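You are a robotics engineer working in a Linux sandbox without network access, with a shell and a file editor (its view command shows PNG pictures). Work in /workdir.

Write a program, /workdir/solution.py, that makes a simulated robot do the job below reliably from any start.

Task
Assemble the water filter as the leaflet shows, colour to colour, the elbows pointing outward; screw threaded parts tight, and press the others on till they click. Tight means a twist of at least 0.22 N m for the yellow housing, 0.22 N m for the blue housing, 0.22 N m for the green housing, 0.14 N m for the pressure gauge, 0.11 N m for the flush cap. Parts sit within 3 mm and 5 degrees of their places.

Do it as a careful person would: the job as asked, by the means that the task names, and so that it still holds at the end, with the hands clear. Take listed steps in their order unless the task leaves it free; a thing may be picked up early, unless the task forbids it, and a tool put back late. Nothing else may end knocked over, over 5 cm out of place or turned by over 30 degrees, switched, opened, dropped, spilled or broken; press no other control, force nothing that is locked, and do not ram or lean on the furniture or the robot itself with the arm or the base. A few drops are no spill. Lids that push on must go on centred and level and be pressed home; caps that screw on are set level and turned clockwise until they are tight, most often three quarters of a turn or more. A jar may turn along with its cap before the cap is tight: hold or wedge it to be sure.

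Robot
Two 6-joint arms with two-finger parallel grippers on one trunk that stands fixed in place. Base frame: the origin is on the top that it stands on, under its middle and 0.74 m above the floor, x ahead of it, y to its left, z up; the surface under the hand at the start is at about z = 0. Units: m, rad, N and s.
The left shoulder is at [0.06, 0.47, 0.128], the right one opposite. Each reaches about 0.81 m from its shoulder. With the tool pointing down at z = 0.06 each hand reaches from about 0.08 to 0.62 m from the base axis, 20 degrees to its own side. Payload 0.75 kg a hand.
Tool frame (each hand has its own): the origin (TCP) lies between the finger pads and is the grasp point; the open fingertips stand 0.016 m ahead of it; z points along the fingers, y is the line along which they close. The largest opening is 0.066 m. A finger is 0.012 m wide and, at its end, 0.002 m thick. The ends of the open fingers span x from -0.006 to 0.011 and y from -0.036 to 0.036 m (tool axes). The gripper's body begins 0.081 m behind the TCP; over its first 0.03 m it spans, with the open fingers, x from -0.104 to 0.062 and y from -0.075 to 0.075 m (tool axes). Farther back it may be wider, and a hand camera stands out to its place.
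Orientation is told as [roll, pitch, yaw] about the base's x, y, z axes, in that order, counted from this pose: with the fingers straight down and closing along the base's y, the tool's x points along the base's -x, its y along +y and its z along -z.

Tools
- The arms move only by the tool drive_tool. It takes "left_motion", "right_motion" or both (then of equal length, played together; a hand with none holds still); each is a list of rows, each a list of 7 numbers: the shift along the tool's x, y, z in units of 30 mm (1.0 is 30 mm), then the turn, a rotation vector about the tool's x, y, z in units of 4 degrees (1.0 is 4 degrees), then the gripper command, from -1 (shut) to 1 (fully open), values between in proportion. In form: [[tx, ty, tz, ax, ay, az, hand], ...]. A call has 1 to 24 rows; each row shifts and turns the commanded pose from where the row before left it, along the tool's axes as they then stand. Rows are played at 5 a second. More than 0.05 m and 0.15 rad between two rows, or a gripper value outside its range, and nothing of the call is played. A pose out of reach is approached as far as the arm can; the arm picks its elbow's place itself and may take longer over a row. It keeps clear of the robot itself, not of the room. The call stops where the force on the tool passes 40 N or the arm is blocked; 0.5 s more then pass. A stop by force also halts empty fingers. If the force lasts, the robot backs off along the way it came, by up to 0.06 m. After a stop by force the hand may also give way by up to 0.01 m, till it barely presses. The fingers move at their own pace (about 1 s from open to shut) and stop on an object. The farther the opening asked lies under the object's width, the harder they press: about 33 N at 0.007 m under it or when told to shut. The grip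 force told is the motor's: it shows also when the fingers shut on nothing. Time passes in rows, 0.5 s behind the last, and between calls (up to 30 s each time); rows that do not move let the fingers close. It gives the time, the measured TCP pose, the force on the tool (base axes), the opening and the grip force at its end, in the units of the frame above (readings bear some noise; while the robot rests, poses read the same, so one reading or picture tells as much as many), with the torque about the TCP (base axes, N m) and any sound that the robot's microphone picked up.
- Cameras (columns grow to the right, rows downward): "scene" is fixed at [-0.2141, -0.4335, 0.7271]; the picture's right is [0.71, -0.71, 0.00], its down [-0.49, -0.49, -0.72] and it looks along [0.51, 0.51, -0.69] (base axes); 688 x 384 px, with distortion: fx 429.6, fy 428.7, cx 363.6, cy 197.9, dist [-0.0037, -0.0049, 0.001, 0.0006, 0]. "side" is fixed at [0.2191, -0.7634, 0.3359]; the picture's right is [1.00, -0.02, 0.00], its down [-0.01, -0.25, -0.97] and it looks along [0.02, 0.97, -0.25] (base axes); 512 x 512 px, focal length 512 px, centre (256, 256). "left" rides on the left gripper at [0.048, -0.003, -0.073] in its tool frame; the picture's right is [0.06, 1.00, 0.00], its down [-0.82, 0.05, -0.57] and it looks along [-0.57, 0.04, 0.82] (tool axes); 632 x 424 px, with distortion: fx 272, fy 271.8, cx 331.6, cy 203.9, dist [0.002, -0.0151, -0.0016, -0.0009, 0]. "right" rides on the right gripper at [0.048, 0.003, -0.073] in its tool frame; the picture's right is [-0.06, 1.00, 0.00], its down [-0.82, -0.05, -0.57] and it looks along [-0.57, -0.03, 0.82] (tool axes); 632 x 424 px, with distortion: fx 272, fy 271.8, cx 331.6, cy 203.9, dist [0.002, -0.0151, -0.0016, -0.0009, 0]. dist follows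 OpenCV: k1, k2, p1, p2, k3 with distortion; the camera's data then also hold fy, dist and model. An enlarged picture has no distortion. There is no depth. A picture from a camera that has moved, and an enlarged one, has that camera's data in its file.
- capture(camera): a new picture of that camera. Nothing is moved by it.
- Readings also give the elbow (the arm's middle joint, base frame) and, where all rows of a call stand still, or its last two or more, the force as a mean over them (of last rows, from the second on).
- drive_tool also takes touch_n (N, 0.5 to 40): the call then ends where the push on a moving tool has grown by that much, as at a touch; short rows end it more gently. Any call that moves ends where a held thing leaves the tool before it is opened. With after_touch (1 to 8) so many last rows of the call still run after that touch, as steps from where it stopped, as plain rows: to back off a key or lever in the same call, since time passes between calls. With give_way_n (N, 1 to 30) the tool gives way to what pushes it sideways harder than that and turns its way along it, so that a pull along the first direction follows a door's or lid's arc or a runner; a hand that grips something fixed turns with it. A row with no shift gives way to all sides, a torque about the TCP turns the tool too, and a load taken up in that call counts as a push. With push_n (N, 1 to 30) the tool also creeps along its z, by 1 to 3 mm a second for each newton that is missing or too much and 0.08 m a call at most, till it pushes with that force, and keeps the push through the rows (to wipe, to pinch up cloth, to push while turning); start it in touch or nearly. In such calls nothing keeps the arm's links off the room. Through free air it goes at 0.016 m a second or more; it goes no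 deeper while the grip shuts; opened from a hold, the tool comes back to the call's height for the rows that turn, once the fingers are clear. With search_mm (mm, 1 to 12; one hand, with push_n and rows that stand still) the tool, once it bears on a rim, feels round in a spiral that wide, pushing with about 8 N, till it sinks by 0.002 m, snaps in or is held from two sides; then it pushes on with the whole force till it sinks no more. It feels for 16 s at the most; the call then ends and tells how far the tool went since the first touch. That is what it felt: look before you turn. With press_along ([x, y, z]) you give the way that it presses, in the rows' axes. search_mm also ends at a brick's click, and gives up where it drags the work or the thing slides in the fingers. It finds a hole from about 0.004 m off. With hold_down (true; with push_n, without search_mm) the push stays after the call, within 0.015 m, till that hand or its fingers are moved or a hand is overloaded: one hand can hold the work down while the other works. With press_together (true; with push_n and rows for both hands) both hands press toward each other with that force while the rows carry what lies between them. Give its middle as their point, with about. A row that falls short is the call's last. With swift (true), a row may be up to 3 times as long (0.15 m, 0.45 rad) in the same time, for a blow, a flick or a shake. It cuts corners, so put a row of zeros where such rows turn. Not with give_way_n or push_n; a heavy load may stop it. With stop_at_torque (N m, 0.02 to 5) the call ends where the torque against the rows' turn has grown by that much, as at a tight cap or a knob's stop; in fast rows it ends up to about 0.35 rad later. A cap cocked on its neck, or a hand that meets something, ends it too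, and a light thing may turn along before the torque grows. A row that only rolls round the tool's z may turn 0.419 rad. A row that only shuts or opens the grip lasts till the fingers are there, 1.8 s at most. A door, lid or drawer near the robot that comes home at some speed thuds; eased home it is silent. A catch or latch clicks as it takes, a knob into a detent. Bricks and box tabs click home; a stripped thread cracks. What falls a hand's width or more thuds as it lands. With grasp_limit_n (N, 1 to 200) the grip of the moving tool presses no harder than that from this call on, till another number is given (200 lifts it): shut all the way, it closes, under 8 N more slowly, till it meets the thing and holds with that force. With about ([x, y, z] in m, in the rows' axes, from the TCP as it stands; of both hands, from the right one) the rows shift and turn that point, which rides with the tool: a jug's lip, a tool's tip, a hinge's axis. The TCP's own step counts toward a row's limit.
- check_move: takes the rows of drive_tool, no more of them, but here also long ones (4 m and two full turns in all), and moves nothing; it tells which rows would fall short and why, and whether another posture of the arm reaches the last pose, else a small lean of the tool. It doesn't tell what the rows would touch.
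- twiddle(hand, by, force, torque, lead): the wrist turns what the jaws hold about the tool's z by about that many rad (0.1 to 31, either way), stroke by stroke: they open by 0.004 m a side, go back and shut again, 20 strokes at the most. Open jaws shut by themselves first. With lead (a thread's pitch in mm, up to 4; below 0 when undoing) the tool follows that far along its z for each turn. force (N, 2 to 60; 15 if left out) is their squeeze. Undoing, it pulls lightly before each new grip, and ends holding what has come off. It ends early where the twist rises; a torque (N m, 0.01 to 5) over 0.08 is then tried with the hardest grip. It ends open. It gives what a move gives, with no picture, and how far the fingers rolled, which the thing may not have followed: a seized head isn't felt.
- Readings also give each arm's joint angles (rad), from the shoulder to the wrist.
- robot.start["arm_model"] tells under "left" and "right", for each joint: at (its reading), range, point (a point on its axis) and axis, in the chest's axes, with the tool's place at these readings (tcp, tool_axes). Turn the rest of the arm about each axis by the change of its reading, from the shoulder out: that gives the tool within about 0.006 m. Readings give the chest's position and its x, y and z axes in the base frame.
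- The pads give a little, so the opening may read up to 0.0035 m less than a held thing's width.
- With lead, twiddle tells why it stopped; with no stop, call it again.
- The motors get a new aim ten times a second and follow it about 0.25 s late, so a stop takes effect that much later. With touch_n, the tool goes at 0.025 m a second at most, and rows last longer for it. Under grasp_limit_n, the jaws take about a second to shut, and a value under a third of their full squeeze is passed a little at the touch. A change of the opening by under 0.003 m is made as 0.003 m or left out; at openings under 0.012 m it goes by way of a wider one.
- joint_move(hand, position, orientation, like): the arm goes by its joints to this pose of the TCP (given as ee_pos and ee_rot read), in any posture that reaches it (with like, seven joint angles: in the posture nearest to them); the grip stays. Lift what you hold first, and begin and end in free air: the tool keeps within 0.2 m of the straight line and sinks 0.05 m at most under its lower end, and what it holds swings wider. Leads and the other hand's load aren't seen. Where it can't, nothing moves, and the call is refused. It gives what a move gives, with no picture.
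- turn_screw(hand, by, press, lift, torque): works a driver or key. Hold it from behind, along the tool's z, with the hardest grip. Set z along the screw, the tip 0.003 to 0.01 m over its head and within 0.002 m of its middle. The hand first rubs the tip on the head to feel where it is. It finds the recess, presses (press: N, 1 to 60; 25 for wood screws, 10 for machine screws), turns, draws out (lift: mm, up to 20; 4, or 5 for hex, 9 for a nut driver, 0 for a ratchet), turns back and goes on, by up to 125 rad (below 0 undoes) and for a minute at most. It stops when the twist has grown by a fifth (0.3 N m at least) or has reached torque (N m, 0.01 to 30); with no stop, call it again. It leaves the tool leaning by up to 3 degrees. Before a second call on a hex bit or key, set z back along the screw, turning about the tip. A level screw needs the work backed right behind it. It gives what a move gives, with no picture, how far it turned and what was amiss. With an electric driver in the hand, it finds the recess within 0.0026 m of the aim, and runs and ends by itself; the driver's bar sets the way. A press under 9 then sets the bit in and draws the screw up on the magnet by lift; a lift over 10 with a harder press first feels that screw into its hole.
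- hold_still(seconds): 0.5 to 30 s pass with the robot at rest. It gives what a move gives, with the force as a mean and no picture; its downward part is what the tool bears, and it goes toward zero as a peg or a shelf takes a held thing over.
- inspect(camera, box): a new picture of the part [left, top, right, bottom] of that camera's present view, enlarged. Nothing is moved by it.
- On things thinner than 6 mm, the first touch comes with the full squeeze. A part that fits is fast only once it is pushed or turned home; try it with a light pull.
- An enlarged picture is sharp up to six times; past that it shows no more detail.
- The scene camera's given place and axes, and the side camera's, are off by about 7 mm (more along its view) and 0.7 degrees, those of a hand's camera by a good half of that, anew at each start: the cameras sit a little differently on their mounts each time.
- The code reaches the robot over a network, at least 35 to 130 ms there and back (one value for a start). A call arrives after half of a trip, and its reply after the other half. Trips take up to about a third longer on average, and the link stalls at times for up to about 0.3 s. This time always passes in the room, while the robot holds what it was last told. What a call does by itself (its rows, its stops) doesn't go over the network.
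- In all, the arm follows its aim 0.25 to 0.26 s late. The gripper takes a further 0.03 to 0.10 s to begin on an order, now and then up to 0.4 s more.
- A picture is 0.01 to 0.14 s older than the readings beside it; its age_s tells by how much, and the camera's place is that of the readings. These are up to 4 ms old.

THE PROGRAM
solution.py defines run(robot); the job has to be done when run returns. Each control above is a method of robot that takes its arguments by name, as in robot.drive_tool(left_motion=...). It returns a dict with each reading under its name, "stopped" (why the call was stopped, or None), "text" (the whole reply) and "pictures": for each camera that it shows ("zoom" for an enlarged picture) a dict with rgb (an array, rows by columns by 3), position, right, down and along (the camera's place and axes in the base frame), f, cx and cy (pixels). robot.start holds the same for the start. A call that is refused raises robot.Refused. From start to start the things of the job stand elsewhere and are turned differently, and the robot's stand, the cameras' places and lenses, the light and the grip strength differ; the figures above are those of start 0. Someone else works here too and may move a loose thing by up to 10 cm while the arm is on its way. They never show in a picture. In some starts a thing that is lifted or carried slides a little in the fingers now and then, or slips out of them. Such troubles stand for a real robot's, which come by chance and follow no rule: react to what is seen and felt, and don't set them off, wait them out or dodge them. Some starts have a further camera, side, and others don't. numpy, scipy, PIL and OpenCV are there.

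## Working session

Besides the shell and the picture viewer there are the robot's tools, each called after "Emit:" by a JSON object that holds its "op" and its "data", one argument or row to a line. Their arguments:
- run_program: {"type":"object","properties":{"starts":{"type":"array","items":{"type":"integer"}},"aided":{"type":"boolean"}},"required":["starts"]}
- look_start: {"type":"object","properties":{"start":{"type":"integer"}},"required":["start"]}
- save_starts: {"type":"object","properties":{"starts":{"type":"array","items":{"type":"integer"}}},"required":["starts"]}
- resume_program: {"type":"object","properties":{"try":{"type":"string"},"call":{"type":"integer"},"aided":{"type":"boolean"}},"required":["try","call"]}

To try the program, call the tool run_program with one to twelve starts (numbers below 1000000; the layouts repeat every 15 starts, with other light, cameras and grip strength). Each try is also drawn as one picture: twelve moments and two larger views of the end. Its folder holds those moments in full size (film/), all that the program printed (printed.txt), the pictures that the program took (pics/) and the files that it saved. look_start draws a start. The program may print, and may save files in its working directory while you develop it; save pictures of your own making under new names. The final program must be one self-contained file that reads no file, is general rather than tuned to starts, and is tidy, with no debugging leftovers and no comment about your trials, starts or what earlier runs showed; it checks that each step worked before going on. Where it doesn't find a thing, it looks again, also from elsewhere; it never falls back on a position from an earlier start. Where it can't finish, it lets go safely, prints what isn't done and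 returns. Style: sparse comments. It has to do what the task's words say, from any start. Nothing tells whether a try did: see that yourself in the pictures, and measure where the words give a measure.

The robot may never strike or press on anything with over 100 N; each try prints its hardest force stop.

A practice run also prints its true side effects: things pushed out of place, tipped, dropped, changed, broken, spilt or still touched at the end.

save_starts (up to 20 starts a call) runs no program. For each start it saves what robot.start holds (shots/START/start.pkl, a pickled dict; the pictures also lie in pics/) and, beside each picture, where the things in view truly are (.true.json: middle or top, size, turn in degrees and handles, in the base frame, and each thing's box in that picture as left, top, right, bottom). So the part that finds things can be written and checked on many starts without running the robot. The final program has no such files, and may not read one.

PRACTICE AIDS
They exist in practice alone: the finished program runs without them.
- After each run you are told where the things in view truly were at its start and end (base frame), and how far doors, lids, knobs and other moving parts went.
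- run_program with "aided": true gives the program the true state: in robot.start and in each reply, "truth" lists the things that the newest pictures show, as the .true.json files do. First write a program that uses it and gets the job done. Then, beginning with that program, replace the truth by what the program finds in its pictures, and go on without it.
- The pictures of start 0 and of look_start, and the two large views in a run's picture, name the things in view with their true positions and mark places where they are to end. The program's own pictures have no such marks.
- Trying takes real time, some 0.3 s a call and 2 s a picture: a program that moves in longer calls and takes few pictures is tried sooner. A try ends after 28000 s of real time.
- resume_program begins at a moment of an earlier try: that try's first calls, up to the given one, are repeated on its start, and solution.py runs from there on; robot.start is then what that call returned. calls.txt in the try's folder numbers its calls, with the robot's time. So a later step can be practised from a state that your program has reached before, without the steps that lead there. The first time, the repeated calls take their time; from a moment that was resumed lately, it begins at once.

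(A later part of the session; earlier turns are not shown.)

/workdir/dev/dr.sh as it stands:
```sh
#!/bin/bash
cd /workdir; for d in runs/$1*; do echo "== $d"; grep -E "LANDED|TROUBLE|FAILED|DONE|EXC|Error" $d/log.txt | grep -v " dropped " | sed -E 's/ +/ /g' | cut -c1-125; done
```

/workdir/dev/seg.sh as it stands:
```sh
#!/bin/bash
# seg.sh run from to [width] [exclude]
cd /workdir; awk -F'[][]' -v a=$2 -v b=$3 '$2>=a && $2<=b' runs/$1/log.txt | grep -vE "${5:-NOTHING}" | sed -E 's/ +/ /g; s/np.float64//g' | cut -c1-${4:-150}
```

Emit:
{"op": "run_program", "data": {
  "starts": [30,32,33,38],
  "aided": true
}}

```text
start 30: the program ran to its end; ended at 5300 s after 3359 calls; force stops 0; side effects: prefilter gauge on the floor; picture: runs/071_start30/film.png
truly, at the start (base frame, m): seal ring middle [0.322, 0.096, 0.029], turned -92.0 degrees; seal ring middle [0.318, 0.008, 0.029], turned -92.0 degrees; seal ring middle [0.315, -0.08, 0.029], turned -92.0 degrees; yellow cartridge middle [0.307, 0.317, 0.05], turned -81.0 degrees; yellow housing middle [0.441, -0.24, 0.063], turned -72.0 degrees; vent cap middle [0.102, -0.147, 0.009], turned -88.0 degrees; blue cartridge middle [0.285, 0.393, 0.05], turned -59.0 degrees; blue housing middle [0.333, -0.197, 0.063], turned -58.0 degrees; vent cap middle [0.169, -0.155, 0.009], turned -122.0 degrees; green cartridge middle [0.348, 0.255, 0.05], turned -99.0 degrees; green housing middle [0.239, -0.239, 0.063], turned -88.0 degrees; vent cap middle [0.109, -0.245, 0.009], turned -108.0 degrees; orange elbow middle [0.29, 0.249, 0.019], turned -155.0 degrees; teal elbow middle [0.128, 0.314, 0.019], turned 6.0 degrees; tap grip middle [0.189, 0.277, 0.015], turned -37.0 degrees; pressure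 gauge middle [0.04, 0.329, 0.016], turned -70.0 degrees
truly, at the end (base frame, m): seal ring middle [0.213, 0.132, 0.038], turned -155.0 degrees; seal ring middle [0.212, 0.038, 0.038], turned -171.0 degrees; seal ring middle [0.212, -0.053, 0.038], turned -101.0 degrees; yellow cartridge middle [0.212, 0.131, 0.087], turned -145.0 degrees; yellow housing middle [0.212, 0.131, 0.103], turned 1.0 degrees; vent cap middle [0.212, 0.039, 0.165], turned -104.0 degrees; blue cartridge middle [0.212, 0.039, 0.086], turned -120.0 degrees; blue housing middle [0.212, 0.039, 0.103], turned 120.0 degrees; vent cap middle [0.212, 0.131, 0.165], turned -138.0 degrees; green cartridge middle [0.212, -0.053, 0.086], turned -130.0 degrees; green housing middle [0.212, -0.053, 0.103], turned -166.0 degrees; vent cap middle [0.212, -0.053, 0.165], turned 97.0 degrees; orange elbow middle [0.141, 0.169, 0.055], turned -89.0 degrees; teal elbow middle [0.167, 0.387, 0.01], turned 86.0 degrees; tap grip middle [0.14, 0.101, 0.051], turned 90.0 degrees; pressure gauge middle [-0.48, 1.065, -0.72], turned -102.0 degrees

start 32: the program ran to its end; ended at 4688 s after 3376 calls; force stops 0; side effects: none; picture: runs/071_start32/film.png
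truly, at the start (base frame, m): seal ring middle [0.428, 0.116, 0.029], turned -91.0 degrees; seal ring middle [0.426, 0.028, 0.029], turned -91.0 degrees; seal ring middle [0.425, -0.06, 0.029], turned -91.0 degrees; yellow cartridge middle [0.397, 0.316, 0.05], turned -78.0 degrees; yellow housing middle [0.453, -0.302, 0.063], turned -56.0 degrees; vent cap middle [0.216, -0.155, 0.009], turned -74.0 degrees; blue cartridge middle [0.488, 0.315, 0.05], turned -90.0 degrees; blue housing middle [0.408, -0.178, 0.063], turned -106.0 degrees; vent cap middle [0.164, -0.188, 0.009], turned -54.0 degrees; green cartridge middle [0.471, 0.259, 0.05], turned -76.0 degrees; green housing middle [0.31, -0.196, 0.063], turned -79.0 degrees; vent cap middle [0.295, -0.311, 0.009], turned -70.0 degrees; orange elbow middle [0.406, 0.228, 0.019], turned 157.0 degrees; teal elbow middle [0.312, 0.316, 0.019], turned 3.0 degrees; tap grip middle [0.228, 0.239, 0.015], turned -12.0 degrees; pressure gauge middle [0.146, 0.249, 0.016], turned -79.0 degrees
truly, at the end (base frame, m): seal ring middle [0.312, 0.133, 0.038], turned -140.0 degrees; seal ring middle [0.312, 0.04, 0.038], turned -154.0 degrees; seal ring middle [0.382, -0.035, 0.014], turned -68.0 degrees; yellow cartridge middle [0.312, 0.132, 0.087], turned -108.0 degrees; yellow housing middle [0.312, 0.132, 0.103], turned -169.0 degrees; vent cap middle [0.312, 0.132, 0.165], turned -47.0 degrees; blue cartridge middle [0.312, 0.04, 0.086], turned -166.0 degrees; blue housing middle [0.312, 0.04, 0.103], turned 120.0 degrees; vent cap middle [0.312, 0.04, 0.165], turned 42.0 degrees; green cartridge middle [0.312, -0.052, 0.086], turned -136.0 degrees; green housing middle [0.242, -0.613, 0.027], turned 92.0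 degrees; vent cap middle [0.295, -0.311, 0.009], turned -70.0 degrees; orange elbow middle [0.24, 0.17, 0.055], turned -88.0 degrees; teal elbow middle [0.24, -0.09, 0.055], turned -90.0 degrees; tap grip middle [0.24, 0.102, 0.051], turned -90.0 degrees; pressure gauge middle [0.24, 0.04, 0.052], turned 37.0 degrees

start 33: the program ran to its end; ended at 5880 s after 3345 calls; force stops 1, the hardest at 41 N; side effects: none; picture: runs/071_start33/film.png
truly, at the start (base frame, m): seal ring middle [0.407, 0.071, 0.029], turned -89.0 degrees; seal ring middle [0.409, -0.017, 0.029], turned -89.0 degrees; seal ring middle [0.41, -0.105, 0.029], turned -89.0 degrees; yellow cartridge middle [0.378, 0.265, 0.05], turned -91.0 degrees; yellow housing middle [0.448, -0.307, 0.063], turned -109.0 degrees; vent cap middle [0.196, -0.171, 0.009], turned -98.0 degrees; blue cartridge middle [0.511, 0.38, 0.05], turned -69.0 degrees; blue housing middle [0.409, -0.188, 0.063], turned -98.0 degrees; vent cap middle [0.153, -0.207, 0.009], turned -81.0 degrees; green cartridge middle [0.411, 0.198, 0.05], turned -87.0 degrees; green housing middle [0.309, -0.214, 0.063], turned -106.0 degrees; vent cap middle [0.15, -0.283, 0.009], turned -118.0 degrees; orange elbow middle [0.418, 0.143, 0.019], turned 178.0 degrees; teal elbow middle [0.313, 0.256, 0.019], turned -33.0 degrees; tap grip middle [0.227, 0.265, 0.015], turned 19.0 degrees; pressure gauge middle [0.158, 0.226, 0.016], turned -91.0 degrees
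truly, at the end (base frame, m): seal ring middle [0.406, 0.138, 0.02], turned 31.0 degrees; seal ring middle [0.192, 0.138, 0.038], turned -112.0 degrees; seal ring middle [0.233, 0.054, 0.038], turned -10.0 degrees; yellow cartridge middle [0.193, 0.137, 0.086], turned -78.0 degrees; yellow housing middle [0.193, 0.137, 0.103], turned -45.0 degrees; vent cap middle [0.193, 0.137, 0.165], turned -42.0 degrees; blue cartridge middle [0.233, 0.054, 0.086], turned -51.0 degrees; blue housing middle [0.233, 0.054, 0.103], turned 133.0 degrees; vent cap middle [0.233, 0.054, 0.165], turned -71.0 degrees; green cartridge middle [0.273, -0.028, 0.086], turned -106.0 degrees; green housing middle [0.273, -0.028, 0.103], turned 89.0 degrees; vent cap middle [0.273, -0.028, 0.165], turned 20.0 degrees; orange elbow middle [0.416, 0.142, 0.019], turned -175.0 degrees; teal elbow middle [0.225, -0.094, 0.055], turned -66.0 degrees; tap grip middle [0.141, 0.079, 0.051], turned 116.0 degrees; pressure gauge middle [0.143, 0.246, 0.016], turned 120.0 degrees

start 38: the program ran to its end; ended at 3720 s after 2217 calls; force stops 0; side effects: carousel pane0 tipped; carousel slots was pushed out of place; carousel pane0 was pushed out of place; picture: runs/071_start38/film.png
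truly, at the start (base frame, m): seal ring middle [0.422, 0.083, 0.029], turned -94.0 degrees; seal ring middle [0.415, -0.005, 0.029], turned -94.0 degrees; seal ring middle [0.409, -0.092, 0.029], turned -94.0 degrees; yellow cartridge middle [0.39, 0.348, 0.05], turned -54.0 degrees; yellow housing middle [0.449, -0.277, 0.063], turned -111.0 degrees; vent cap middle [0.196, -0.196, 0.009], turned -91.0 degrees; blue cartridge middle [0.435, 0.418, 0.05], turned -114.0 degrees; blue housing middle [0.409, -0.193, 0.063], turned -79.0 degrees; vent cap middle [0.191, -0.155, 0.009], turned -111.0 degrees; green cartridge middle [0.444, 0.162, 0.05], turned -84.0 degrees; green housing middle [0.321, -0.217, 0.063], turned -85.0 degrees; vent cap middle [0.244, -0.198, 0.009], turned -75.0 degrees; orange elbow middle [0.324, 0.252, 0.019], turned -177.0 degrees; teal elbow middle [0.458, 0.253, 0.019], turned -23.0 degrees; tap grip middle [0.138, 0.156, 0.015], turned 24.0 degrees; pressure gauge middle [0.15, 0.347, 0.016], turned -99.0 degrees
truly, at the end (base frame, m): seal ring middle [0.311, 0.132, 0.038], turned -145.0 degrees; seal ring middle [0.31, 0.041, 0.038], turned -157.0 degrees; seal ring middle [0.307, -0.051, 0.038], turned -36.0 degrees; yellow cartridge middle [0.311, 0.133, 0.086], turned -83.0 degrees; yellow housing middle [0.311, 0.133, 0.103], turned 110.0 degrees; vent cap middle [0.307, -0.051, 0.165], turned -107.0 degrees; blue cartridge middle [0.309, 0.041, 0.086], turned -175.0 degrees; blue housing middle [0.309, 0.041, 0.103], turned 148.0 degrees; vent cap middle [0.311, 0.133, 0.165], turned -67.0 degrees; green cartridge middle [0.307, -0.051, 0.086], turned -141.0 degrees; green housing middle [0.307, -0.051, 0.103], turned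 -100.0 degrees; vent cap middle [0.309, 0.041, 0.165], turned -46.0 degrees; orange elbow middle [0.24, 0.172, 0.055], turned -92.0 degrees; teal elbow middle [0.234, -0.088, 0.055], turned -93.0 degrees; tap grip middle [0.239, 0.104, 0.051], turned 90.0 degrees; pressure gauge middle [0.231, 0.365, 0.016], turned -55.0 degrees
```

```bash
cd /workdir; dev/dr.sh 071
```

```text
== runs/071_start30
[154] LANDED [([0.213, 0.133, 0.038], 0), ([0.212, 0.039, 0.038], 0), ([0.282, -0.05, 0.018], 144)]
[220] TROUBLE seal ring on the green neck the fingers missed it [([0.281, -0.05, 0.017], -107.0, 146)]
[265] TROUBLE seal ring on the green neck it was not found [([0.213, 0.133, 0.038], -155.0, 0), ([0.212, 0.039, 0.038], -170.
[310] TROUBLE seal ring on the green neck it was not found [([0.213, 0.133, 0.038], -155.0, 0), ([0.212, 0.039, 0.038], -170.
[468] LANDED [([0.244, 0.236, 0.05], 0)]
[786] LANDED [([0.23, -0.144, 0.063], 0)]
[983] LANDED [([0.212, 0.039, 0.165], 0), ([0.213, 0.131, 0.165], 0), ([0.044, -0.217, 0.009], 87)]
[1172] LANDED []
[1257] TROUBLE flush cap it is not where it was []
[1330] TROUBLE flush cap it is not where it was []
[1404] TROUBLE flush cap it is not where it was []
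[1759] LANDED [([-0.511, 0.925, -0.72], 90)]
[1852] TROUBLE pressure gauge it was not found [([-0.48, 1.065, -0.72], -102.0, 90)]
[1947] TROUBLE pressure gauge it was not found [([-0.48, 1.065, -0.72], -102.0, 90)]
[2044] TROUBLE pressure gauge it was not found [([-0.48, 1.065, -0.72], -102.0, 90)]
[2139] TROUBLE pressure gauge it was not found [([-0.48, 1.065, -0.72], -102.0, 90)]
[2204] TROUBLE pressure gauge the hand does not get there [([-0.48, 1.065, -0.72], -102.0, 90)]
[2204] FAILED pressure gauge
[2309] LANDED [([0.125, 0.148, 0.054], 60)]
[2557] LANDED [([0.167, 0.387, 0.01], 95)]
[2692] TROUBLE teal elbow it has fallen where no hand gets at it [([0.167, 0.387, 0.01], 86.0, 95)]
[2826] TROUBLE teal elbow it has fallen where no hand gets at it [([0.167, 0.387, 0.01], 86.0, 95)]
[2985] TROUBLE teal elbow the hand does not get there [([0.167, 0.387, 0.01], 86.0, 95)]
[3114] TROUBLE teal elbow it has fallen where no hand gets at it [([0.167, 0.387, 0.01], 86.0, 95)]
[3248] TROUBLE teal elbow it has fallen where no hand gets at it [([0.167, 0.387, 0.01], 86.0, 95)]
[3248] FAILED teal elbow
[3358] DONE 15
== runs/071_start32
[146] LANDED [([0.312, 0.133, 0.038], 0), ([0.312, 0.04, 0.038], 0), ([0.382, -0.035, 0.014], 26)]
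[227] TROUBLE seal ring on the green neck the fingers missed it [([0.382, -0.035, 0.014], -68.0, 26)]
[272] TROUBLE seal ring on the green neck it was not found [([0.312, 0.133, 0.038], -140.0, 0), ([0.312, 0.04, 0.038], -153.0
[318] TROUBLE seal ring on the green neck it was not found [([0.312, 0.133, 0.038], -140.0, 0), ([0.312, 0.04, 0.038], -153.0
[384] TROUBLE seal ring on the green neck the fingers missed it [([0.382, -0.035, 0.014], -68.0, 26)]
[431] TROUBLE seal ring on the green neck it was not found [([0.312, 0.133, 0.038], -140.0, 0), ([0.312, 0.04, 0.038], -153.0
[431] FAILED seal ring on the green neck
[534] LANDED [([0.374, 0.285, 0.016], 90)]
[932] LANDED [([0.242, -0.613, 0.027], 90)]
[1012] TROUBLE green housing it was not found [([0.242, -0.613, 0.027], 92.0, 90)]
[1078] TROUBLE green housing it was not found [([0.242, -0.613, 0.027], 92.0, 90)]
[1146] TROUBLE green housing it was not found [([0.242, -0.613, 0.027], 92.0, 90)]
[1216] TROUBLE green housing it was not found [([0.242, -0.613, 0.027], 92.0, 90)]
[1279] TROUBLE green housing it was not found [([0.242, -0.613, 0.027], 92.0, 90)]
[1279] FAILED green housing
[1411] LANDED [([0.312, 0.132, 0.165], 0), ([0.25, -0.154, 0.009], 90), ([0.295, -0.311, 0.009], 0)]
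[1661] LANDED []
[1812] TROUBLE flush cap it has fallen where no hand gets at it []
[1991] TROUBLE flush cap it has fallen where no hand gets at it []
[2153] TROUBLE flush cap it has fallen where no hand gets at it []
[2316] TROUBLE flush cap it has fallen where no hand gets at it []
[2471] TROUBLE flush cap it has fallen where no hand gets at it []
[2471] FAILED flush cap
[2714] TROUBLE tap grip it is not where it was [([0.187, 0.281, 0.015], -13.0, 0)]
[2837] LANDED [([0.192, 0.263, 0.015], 0)]
[2877] TROUBLE tap grip the hand does not get there [([0.192, 0.263, 0.015], -20.0, 0)]
[3025] LANDED [([0.422, 0.353, 0.01], 95)]
[3183] LANDED [([0.372, 0.329, 0.01], 95)]
[3375] DONE 13
== runs/071_start33
[94] LANDED [([0.402, 0.141, 0.022], 129), ([0.409, -0.017, 0.029], 0), ([0.41, -0.105, 0.029], 0)]
[188] TROUBLE seal ring on the green neck it was not found [([0.312, 0.04, 0.038], -35.0, 0)]
[234] TROUBLE seal ring on the green neck it was not found [([0.402, 0.141, 0.022], 12.0, 129), ([0.312, 0.133, 0.038], -137.
[279] TROUBLE seal ring on the green neck it was not found [([0.402, 0.141, 0.022], 12.0, 129), ([0.312, 0.133, 0.038], -137.
[326] TROUBLE seal ring on the green neck it was not found [([0.402, 0.141, 0.022], 12.0, 129), ([0.312, 0.133, 0.038], -137.
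[370] TROUBLE seal ring on the green neck it was not found [([0.402, 0.141, 0.022], 12.0, 129), ([0.312, 0.133, 0.038], -137.
[416] TROUBLE seal ring on the green neck it was not found [([0.402, 0.141, 0.022], 12.0, 129), ([0.312, 0.133, 0.038], -137.
[416] FAILED seal ring on the green neck
[505] LANDED [([0.246, 0.024, 0.057], 98)]
[608] TROUBLE blue cartridge it is not where it was [([0.246, 0.024, 0.057], -68.0, 98)]
[697] TROUBLE blue cartridge it was not found [([0.246, 0.024, 0.057], -68.0, 98)]
[799] TROUBLE blue cartridge it is not where it was [([0.246, 0.024, 0.057], -68.0, 98)]
[1023] LANDED [([0.552, -0.233, 0.027], 90)]
[1428] LANDED [([0.313, 0.132, 0.165], 0), ([0.312, 0.04, 0.165], 0), ([0.15, -0.256, 0.009], 87)]
[1560] LANDED []
[1616] TROUBLE flush cap the hand does not get there []
[1814] LANDED [([0.143, 0.246, 0.016], 180)]
[1908] TROUBLE pressure gauge it was not found [([0.143, 0.246, 0.016], 120.0, 180)]
[2006] TROUBLE pressure gauge it was not found [([0.143, 0.246, 0.016], 120.0, 180)]
[2098] TROUBLE pressure gauge it was not found [([0.143, 0.246, 0.016], 120.0, 180)]
[2197] TROUBLE pressure gauge it was not found [([0.143, 0.246, 0.016], 120.0, 180)]
[2291] TROUBLE pressure gauge it was not found [([0.143, 0.246, 0.016], 120.0, 180)]
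[2291] FAILED pressure gauge
[2425] TROUBLE orange elbow the hand was stopped [([0.418, 0.141, 0.019], -176.0, 5)]
[2430] TROUBLE orange elbow the hand was stopped [([0.416, 0.142, 0.019], -175.0, 0)]
[2542] TROUBLE orange elbow it was not found [([0.416, 0.142, 0.019], -175.0, 0)]
[2647] TROUBLE orange elbow it was not found [([0.416, 0.142, 0.019], -175.0, 0)]
[2760] TROUBLE orange elbow it was not found [([0.416, 0.142, 0.019], -175.0, 0)]
[2870] TROUBLE orange elbow it was not found [([0.416, 0.142, 0.019], -175.0, 0)]
[2870] FAILED orange elbow
[2989] TROUBLE teal elbow it is not where it was [([0.365, 0.208, 0.019], -46.0, 0)]
[3142] LANDED [([0.414, 0.402, 0.01], 95)]
[3344] DONE 14
== runs/071_start38
[100] LANDED [([0.41, 0.082, 0.029], 0), ([0.415, -0.005, 0.029], 0), ([0.409, -0.092, 0.029], 0)]
[236] LANDED [([0.391, 0.328, 0.05], 0)]
[570] LANDED [([0.309, -0.21, 0.063], 0)]
[642] TROUBLE green housing the hand was stopped [([0.314, -0.301, 0.027], 5.0, 90)]
[835] LANDED [([0.443, -0.399, 0.009], 90), ([0.312, 0.132, 0.165], 0), ([0.312, 0.04, 0.165], 0)]
[960] LANDED []
[1287] LANDED [([0.231, 0.365, 0.016], 180)]
[1379] TROUBLE pressure gauge it was not found [([0.231, 0.365, 0.016], -55.0, 180)]
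[1466] TROUBLE pressure gauge it was not found [([0.231, 0.365, 0.016], -55.0, 180)]
[1552] TROUBLE pressure gauge it was not found [([0.231, 0.365, 0.016], -55.0, 180)]
[1639] TROUBLE pressure gauge it was not found [([0.231, 0.365, 0.016], -55.0, 180)]
[1730] TROUBLE pressure gauge it was not found [([0.231, 0.365, 0.016], -55.0, 180)]
[1730] FAILED pressure gauge
[1836] LANDED [([0.148, 0.15, 0.015], 0)]
[1995] LANDED [([0.238, 0.172, 0.056], 0)]
[2215] DONE 16
```

```bash
cd /workdir; grep -E "MOVED (yellow housing)|manifold" runs/071_start33/log.txt | awk -F'[][]' '$2>1500' | sed -E 's/ +/ /g' | cut -c1-100 | awk '/MOVED/ && c++<3 || /manifold/' | tail -12; echo; dev/seg.sh 071_start38 628 644 200 "found|leaflet|saved|stray"; echo; grep -hE "out of reach" runs/071*/log.txt | sed -E 's/.*can: row [0-9]+ \(row [0-9]+: //; s/;.*//; s/.*\(rows? [0-9, -]+: //' | cut -c1-80 | sort | uniq -c
```

```text
[2055] manifold [-0.98 -0.23 0. 0. 0. -2.09] 9 [-3.08 0.83 -0.53 0. 0. 0. ]
[2146] manifold [-0.57 0.18 -0. -0. 0. -1.38] 9 [-3.08 2.83 -0.53 0. 0. 0. ]
[2244] manifold [-0.59 0.45 0. 0. -0. -1.72] 8 [-3.08 0.83 -0.53 0. 0. 0. ]
[2341] manifold [-1.17 -0.09 -0. 0. 0. -2.4 ] 9 [-3.08 0.83 -0.53 0. 0. 0. ]
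[2431] MOVED yellow housing [0.193, 0.137, 0.103] 0 by 119.1 hand 164.37
[2476] manifold [-80.64 13.56 0.01 0. 0. 451.33] 9 [-83.08 12.83 -0.53 0. 0. 440. ]
[2583] manifold [ 0.29 0.25 0.01 -0. -0. -1.03] 11 [-0.44 -0.72 -0.53 -0. -0. 0. ]
[2690] manifold [ 0.48 -0.07 0.01 -0. -0. -0.68] 8 [-0.44 -2.72 -0.53 -0. -0. 0. ]
[2807] manifold [ 0.41 -0.06 0.01 -0. 0. -0.27] 11 [-0.44 -0.72 -0.53 -0. -0. 0. ]
[2912] manifold [ 0.2 0.24 0.01 -0. -0. 0.31] 9 [-0.44 -2.72 -0.53 -0. -0. 0. ]
[3033] manifold [ 0.79 0.02 0. 0. -0. -0.61] 7 [-0.44 -2.72 -0.53 -0. -0. 0. ]
[3188] manifold [ 0.12 0.64 0.01 -0. 0. -0.64] 11 [-2.44 -0.72 -0.53 -0. -0. 0. ]

[632] study [(123, 0.93), (108, 0.98), (118, 0.89), (104, 0.79), (96, 0.73)] [ 310.94 -209.18 62.85] 0.0 [([0.309, -0.21, 0.063], -37.0, 0)]
[632] STEP green housing
[632] direct 0.1 [(0.1, 'right', 0), (9.1, 'right', 0.15), (36.1, 'right', 0.3), (36.75, 'left', 0.3)]
[632] plan 0.1 right 0 [312.12 -52.36 39. ]
[634] see [-1.17 -1.11 -0.46 -0. -0. -0. ] 114 0.86
[635] lower [-0.54 1.11 1.55] [ 3.69 -1.66 -3.4 -0.86 3.29 3.23]
[636] see [-0.14 -0.05 -0.48 -0. -0. -0. ] 103 0.78
[637] shut 52.0 [-0.78 0. -1.87 0. -3.77 0. ]
[639] in hand [ 0.17 0.55 -0.09 -0.69 0.13 -0. ] 98 0.74 98 98
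[640] MOVED green housing [0.314, -0.301, 0.027] 90 by 104.74 hand 239.79
[640] drive_tool stopped in row 6 (right hand): the held thing left the tool; the commanded pose is now the measured one stopped in row 6 (right hand): the held thing left the tool; the commanded pose
[642] TROUBLE green housing the hand was stopped [([0.314, -0.301, 0.027], 5.0, 90)]

     12 the arm would meet the robot's body
```

View /workdir/runs/071_start38/film.png

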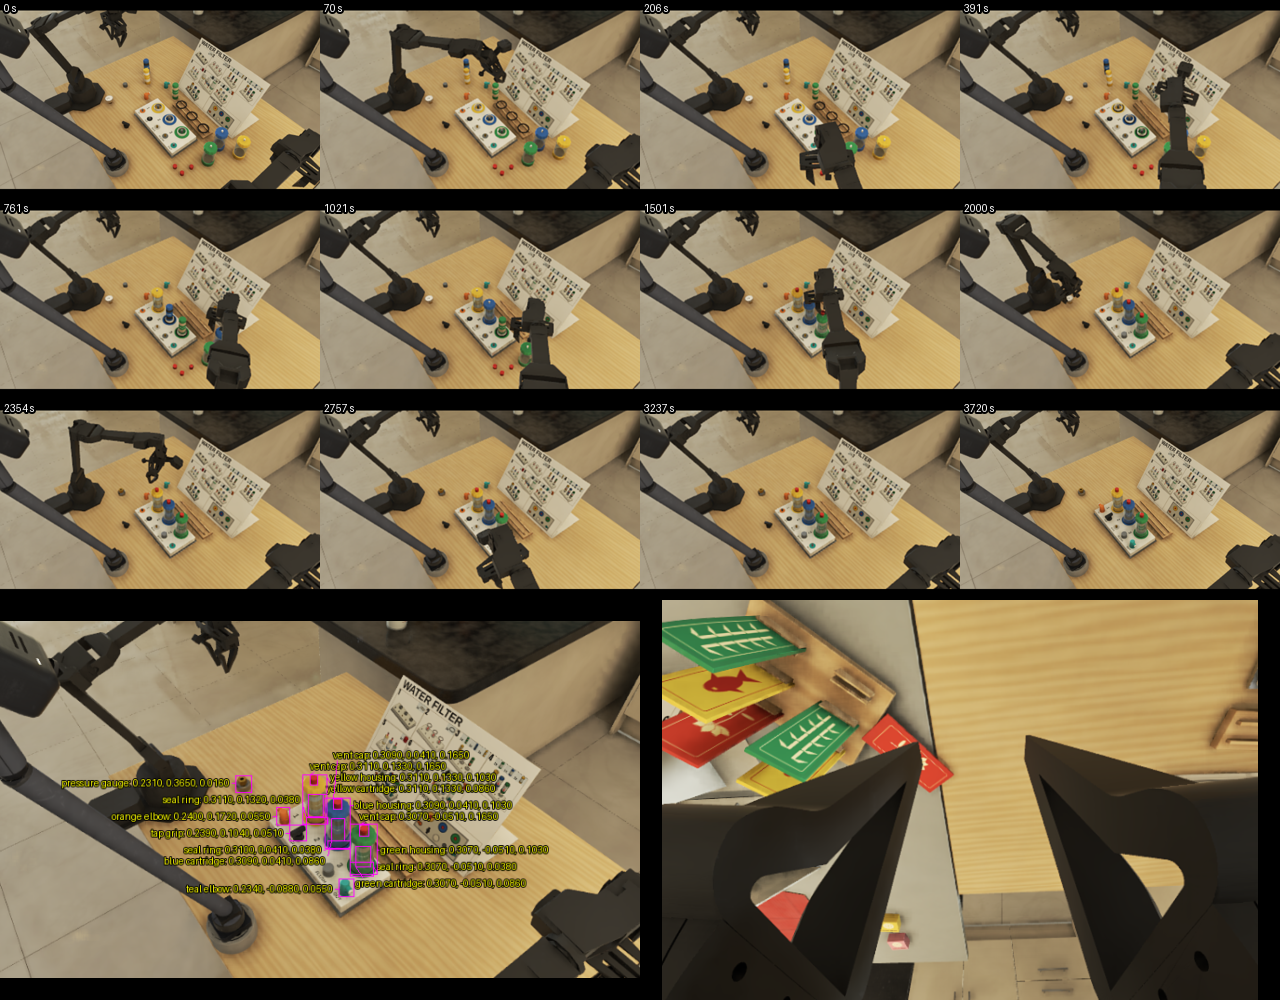

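```bash
cd /workdir && wc -l src/*.py && cat src/60_bench.py
```

```text
   96 src/10_base.py
  226 src/20_arm.py
  263 src/30_vision.py
  216 src/40_parts.py
   80 src/50_space.py
   53 src/55_survey.py
  242 src/60_bench.py
  204 src/70_plan.py
  407 src/80_job.py
    8 src/90_run.py
 1795 total


class Bench:
    """What is known of the work place, and the looking that keeps it so."""
    SIGHT = unit(np.array([0, -0.3, 1]))
    BEARINGS = [(0, 0.2, 0.26), (1.3, 0.1, 0.2), (0.6, 0.55, 0.18), (0, 0, 0.17), (-0.6, 0.55, 0.18), (-1.3, 0.1, 0.2), (-0.5, -0.2, 0.24)]
    SIGHTS = [(0.12, 0.12, 0, 0), (0.3, 0.2, 0, -0.2), (0.36, 0.02, 0, 0.1), (0.5, 0.14, 0, 0.1), (0.6, 0.05, 0.5, 0.5), (0.48, 0.36, 0, 0),
              (0.36, 0.3, 1.2, 0), (0.26, 0.38, 0, -0.2), (0.12, 0.3, 0, -0.2), (0.2, 0.25, -1.2, 0)]

    def __init__(self, robot, names):
        self.robot = robot
        self.arms = [Arm(robot, side) for side in SIDES]
        for arm, partner in zip(self.arms, self.arms[::-1]):
            arm.partner = partner
        self.calibration = Calibration(self.arms)
        self.parts, self.leaflet, self.rack = [Part(name) for name in names], None, None
        self.rounds, self.surveyed, self.mishaps = -1, False, []

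    @property
    def manifold(self):
        return self.calibration.manifold

    def body(self):
        """The mast and the arms' feet, with most of the margin that the robot keeps to them."""
        feet = [post(Pose(arm.chain.shoulder * [1, 1, 0]), radius, 0, top) for arm in self.arms for radius, top in ((0.098, 0.078), (0.058, 0.135))]
        return [post(Pose(X * 0.012, turn(-Y * 0.3)), 0.02, 0, 0.8), post(Pose(), 0.04, 0, 0.07), *feet]

    def deck(self):
        return solid(self.manifold, (-0.098, -0.152, 0), (0.046, 0.152, DECK))

    def shelf(self):
        return solid(self.rack, (-0.135, -0.026, 0), (0.135, 0.026, RACK))

    def space(self, without=()):
        floors = [solid(Pose(), (-1, -1, -0.1), (1, 1, 0))]
        others = self.body()
        if not self.surveyed:
            others.append(solid(Pose(), (-1, -1, 0), (1, 1, 0.135)))
        if self.manifold:
            floors.append(self.deck())
            floors += [post(self.manifold @ Pose((*place, DECK)), 0.022, 0, NECK) for place in NECKS.values()]
            floors += [post(self.manifold @ Pose((*place, DECK)), 0.004, 0, 0.013) for place in PORTS.values()]
        if self.rack:
            floors.append(self.shelf())
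        if self.leaflet:
            others.append(solid(self.leaflet @ Pose(R=turn(Y * np.pi / 6)), (0, -0.22, 0), (0.15, 0.22, 0.3)))
        for part in self.parts:
            if part.pose and part not in without:
                (floors if part.seat or part.shape is RING else others).extend(part.solids)
        return Space(floors, others)

    def on_rack(self, pose):
        return bool(self.rack) and (np.abs(self.rack.inv(pose.p) - Z * RACK) < (0.14, 0.03, 0.012)).all()

    def travel(self, arm, goal, without=(), load=np.zeros((0, 3))):
        for _ in range(4):
            near = norm(goal.p - arm.tool.p) < 0.012 and norm(goal.R - arm.tool.R) < 0.1
            arm.follow(arm.line(goal) if near else self.space(without).route(arm, goal, np.r_[load, hand_points(max(arm.width, arm.opening))]))
            if norm(goal.p - arm.tool.p) < 0.004:
                return
        if norm(goal.p - arm.tool.p) > 0.008:
            arm.start_over()
            raise Trouble('the hand does not get there')

    def park(self, arm):
        home = Pose(arm.chain.shoulder + [0.24, 0.02 * arm.sign, 0.17], DOWN)
        if norm(home.p - arm.tool.p) > 0.03:
            self.travel(arm, home)

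    def use(self, arm):
        self.park(arm.partner)

    def viewpoint(self, arm, target, yaw, lean, height):
        """A pose at about that height from which the hand's camera sees the target; yaw counts from the arm's direction."""
        R = tool_axes(bearing(target - arm.chain.shoulder) + yaw, lean)
        for raised in height + np.arange(0, 0.2, 0.02):
            sight = R @ arm.mount.R @ self.SIGHT
            camera = R @ arm.mount.p
            pose = arm.within_reach(Pose(target + sight * (raised + camera[2] - target[2]) / sight[2] - camera, R), target)
            if pose and arm.chain.stretch(arm.joints_for(pose)) > 0.11 and self.space().clearance(pose, hand_points(MAX_OPEN)) > 0.025:
                return pose
        return None

    def picture(self, arm, subject=None):
        """The fingers are masked, except where they serve as the backdrop of a coloured part between them."""
        view = View(self.robot.capture(camera=arm.side)['pictures'][arm.side], arm.white)
        view.pose = arm.tool @ arm.mount
        if not subject or subject.shape.colour in ('black', 'grey', 'plain'):
            hide_fingers(view, arm)
        return view

    def calibrate(self, arm, view, guess):
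        balance_on_deck(view, guess)
        fit = Fit(view, lambda eye: DISCS, guess, [0.01] * 3 + [0.05] * 3, (10, 5, 2, 2), view.pose.p)
        if fit.count < 90 or fit.share < 0.5:
            return False
        arm.white, camera = view.white, fit.pose.inv @ view.pose
        self.calibration.add(arm, camera, fit.information)
        view.pose = self.manifold @ camera
        return True

    def look(self, arm, target, yaw, lean, height):
        """A picture of a place; None where the hand can't get in front of it."""
        pose = self.viewpoint(arm, np.array(target), yaw * arm.sign, lean, height)
        if pose:
            self.travel(arm, pose)
            return self.picture(arm)
        return None

    def overviews(self):
        for name in ('scene', 'side'):
            if name in self.robot.start['pictures']:
                yield View(self.robot.capture(camera=name)['pictures'][name])
        for arm in self.arms:
            for x, y in ((0.28, 0.03), (0.16, 0.1), (0.42, 0.1), (0.3, 0.22)):
                yield self.look(arm, (x, y * arm.sign, DECK), 0, 0, 0.27)
            self.park(arm)

    def start_up(self):
        if self.rounds >= 0:
            return
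        for arm in self.arms:
            self.park(arm)
        found = next(filter(None, map(search_manifold, filter(None, self.overviews()))), None)
        if not found:
            raise Trouble('the manifold was not found')
        self.calibration.manifold = Pose(found.p * [1, 1, 0], turn(Z * bearing(found.R[:, 0])))
        for arm in self.arms:
            self.use(arm)
            known = 0
            for yaw, lean, height in self.BEARINGS * 2:
                view = known < len(self.BEARINGS) and self.look(arm, self.manifold((-0.03, 0.04 * arm.sign, DECK)), yaw, lean, height)
                guess = view and (self.manifold if known >= 2 else search_manifold(view))
                known += bool(guess) and self.calibrate(arm, view, guess)
            if known < 4:
                raise Trouble(f'the {arm.side} camera does not make out the manifold')

    def survey(self):
        """Looks over the whole table with both hands and finds the loose parts anew."""
        self.rounds += 1
        views, self.surveyed = [], False
        for arm in self.arms:
            self.use(arm)
            arm.fix = np.zeros(6)
            for x, y, yaw, lean in self.SIGHTS:
                views.append(self.look(arm, (x, y * arm.sign, 0.03), yaw + 0.3 * np.sin(2.2 * self.rounds), lean, 0.25))
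        survey = Survey([view for view in views if view])
        self.follow_manifold(survey)
        table = ~survey.footprint([*self.body(), self.deck()], 0.004)
        self.find_leaflet(survey, table)
        if self.leaflet:
            table &= ~survey.footprint([solid(self.leaflet, (0, -0.215, 0), (0.3, 0.215, 0))], 0.004)
        self.find_standing(survey, table)
        self.surveyed = True
        for part, places in [(part, self.find_stray(part, survey, table)) for part in self.parts if not part.pose]:
            if not any(self.study(part, spot, rest) for _, spot, rest in places):
                part.pose = None

    def follow_manifold(self, survey):
        """Finds the manifold anew and, if it has moved, takes the parts on it along."""
        def white(points):
            gaps = Space([], [self.deck(), *(post(self.manifold @ Pose((*place, 0)), 0.034, 0, DECK) for place in NECKS.values())])
            inside = gaps.gaps(self.manifold(points.reshape(-1, 3) + Z * 0.01)) < 0
            return (inside.sum(1) == 1).reshape(points.shape[:2])

        near = np.linalg.norm((survey.GRID - self.manifold.p)[..., :2], axis=-1) < 0.13
        rough = survey.matches('plain', DECK, white, 0.19, bearing(self.manifold.R[:, 0]) + np.arange(-0.8, 0.81, 0.04), near)[0][1]
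        trials = [[Fit(view, lambda eye: DISCS, guess, [0.006, 0.006, 1e-4, 1e-4, 1e-4, 0.04]) for view in survey.views]
                  for guess in (self.manifold, rough.moved(Z * self.manifold.p[2]))]
        fits = [fit for fit in max(trials, key=lambda fits: sum(fit.count for fit in fits)) if fit.count > 60 and fit.share > 0.3]
        shift = np.median([fit.pose.minus(self.manifold) for fit in fits], 0) if len(fits) > 2 else np.zeros(6)
        log('manifold', shift * 1000, len(fits), rough.minus(self.manifold) * 1000)
        if norm(shift[:2]) + 0.12 * abs(shift[5]) > 0.0025:
            moved = self.manifold.nudged(shift) @ self.manifold.inv
            self.calibration.manifold = moved @ self.manifold
            for part in self.parts:
                if part.seat or part.threaded:
                    part.pose = moved @ part.pose

    def find_leaflet(self, survey, table):
        if not self.leaflet:
            score, foot = survey.matches('plain', 0.002, lambda points: (np.abs(points - X * 0.03) < (0.03, 0.21, 1)).all(-1), 0.23,
                                         np.arange(-0.6, 0.61, 0.03), table & (survey.GRID[..., 0] > self.manifold.p[0]))[0]
            log('leaflet', score, foot.p, bearing(foot.R[:, 0]))
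            self.leaflet = foot if score > 0.25 else None

    def find_standing(self, survey, table):
        """Finds the parts as they were laid out; later on, forgets those that have left their places."""
        cells = table.copy()
        for part in self.parts:
            if part.seat or self.rounds and not part.pose:
                continue
            shape, known = part.shape, part.pose
            near = np.linalg.norm((survey.GRID - known.p)[..., :2], axis=-1) < 0.007 if known else cells
            score, pose, _ = survey.places(shape, Pose(), part.floor if known else RACK * (shape is RING), near)[0]
            log('found', part.name, score, pose.p * 1000)
            part.pose = known or pose if score > (0.27 if shape is RING else 0.45) and (known or pose).tilt < 0.1 else None
            part.threaded &= bool(part.pose)
            if part.pose:
                cells &= ~survey.footprint(part.solids, 0.004)
        rings = np.array([part.pose.p for part in self.parts if part.shape is RING and part.pose and not part.seat])
        if not self.rounds and len(rings) > 1:
            middle = rings.mean(0)
            self.rack = Pose(middle * [1, 1, 0], turn(Z * bearing(np.linalg.svd(rings - middle)[2][0])))

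    def find_stray(self, part, survey, table):
        """A part's likeliest places, in any posture, on the table, the rack, the manifold and the housings; it is put at the first."""
        shape = part.shape
        others = [other for other in self.parts if other.pose and (not other.seat or other.shape.colour == shape.colour and other.shape.height >= shape.height)]
        free = ~survey.footprint([box for other in others for box in other.solids], 0.002)
        tops = [self.deck(), *([self.shelf()] if self.rack else []), *(p.solids[0] for p in self.parts if p.seat and p.shape.height > 0.12)]
        floors = [(0, table)] + [(frame.p[2] + half[2], survey.footprint([(frame, half, radius)])) for frame, half, radius in tops]
        floors += [(RACK, table)] * (shape is RING)
        found = [place for floor, cells in floors for rest in shape.rests for place in survey.places(shape, rest, floor, cells & free)]
        places = []
        for score, spot, rest in sorted(found, key=first_item, reverse=True):
            if score > 0.3 and all(norm(other.p - spot.p) > 0.02 for _, other, _ in places):
                log('stray', part.name, score, spot.p * 1000)
                places.append((score, spot, rest))
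                part.pose = part.pose or spot @ rest
        return places[:4]

    def study(self, part, spot, likely):
        """Makes out from close by how a part rests at a spot; False if it isn't there."""
        shape, arm = part.shape, min(self.arms, key=lambda arm: norm(arm.chain.shoulder - spot.p))
        part.pose = spot @ likely
        self.use(arm)
        sights = ((0, 0.5), (1.4, 0.45), (2.4, 0.2), (0, -0.2), (-1.4, 0.45))
        views = [view for view in (self.look(arm, part.middle, yaw, lean, spot.p[2] + 0.07 + shape.height / 2) for yaw, lean in sights) if view]
        if len(views) < 2:
            return False
        spread = [0.005, 0.005, 0.005, 0.2, 0.2, 1e-4] if shape is RING else [0.005, 0.005, 0.001, 1e-4, 1e-4, 0.25]
        trials = []
        for _ in range(2):
            guesses = [spot @ Pose(R=turn(Z * yaw)) @ rest for rest in shape.rests for yaw in shape.turns(rest, np.pi / 6)]
            trials += [[Fit(view, shape, guess, spread, (10, 5, 2), guess(shape.middle)) for view in views] for guess in guesses]
            fits = sorted(max(trials, key=lambda fits: sum(fit.count * fit.share for fit in fits)), key=lambda fit: -fit.count * fit.share)
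            spot = spot.moved((fits[0].pose(shape.middle) - spot.p) * [1, 1, 0])
        log('study', [(f.count, round(f.share, 2)) for f in fits], fits and fits[0].pose(shape.middle) * 1000, fits and np.degrees(fits[0].pose.tilt), tr(part.name))
        dump('study%d' % SPY.n, views)
        part.pose = fits[0].pose
        return fits[1].share >= 0.4 and fits[1].count >= 25
```

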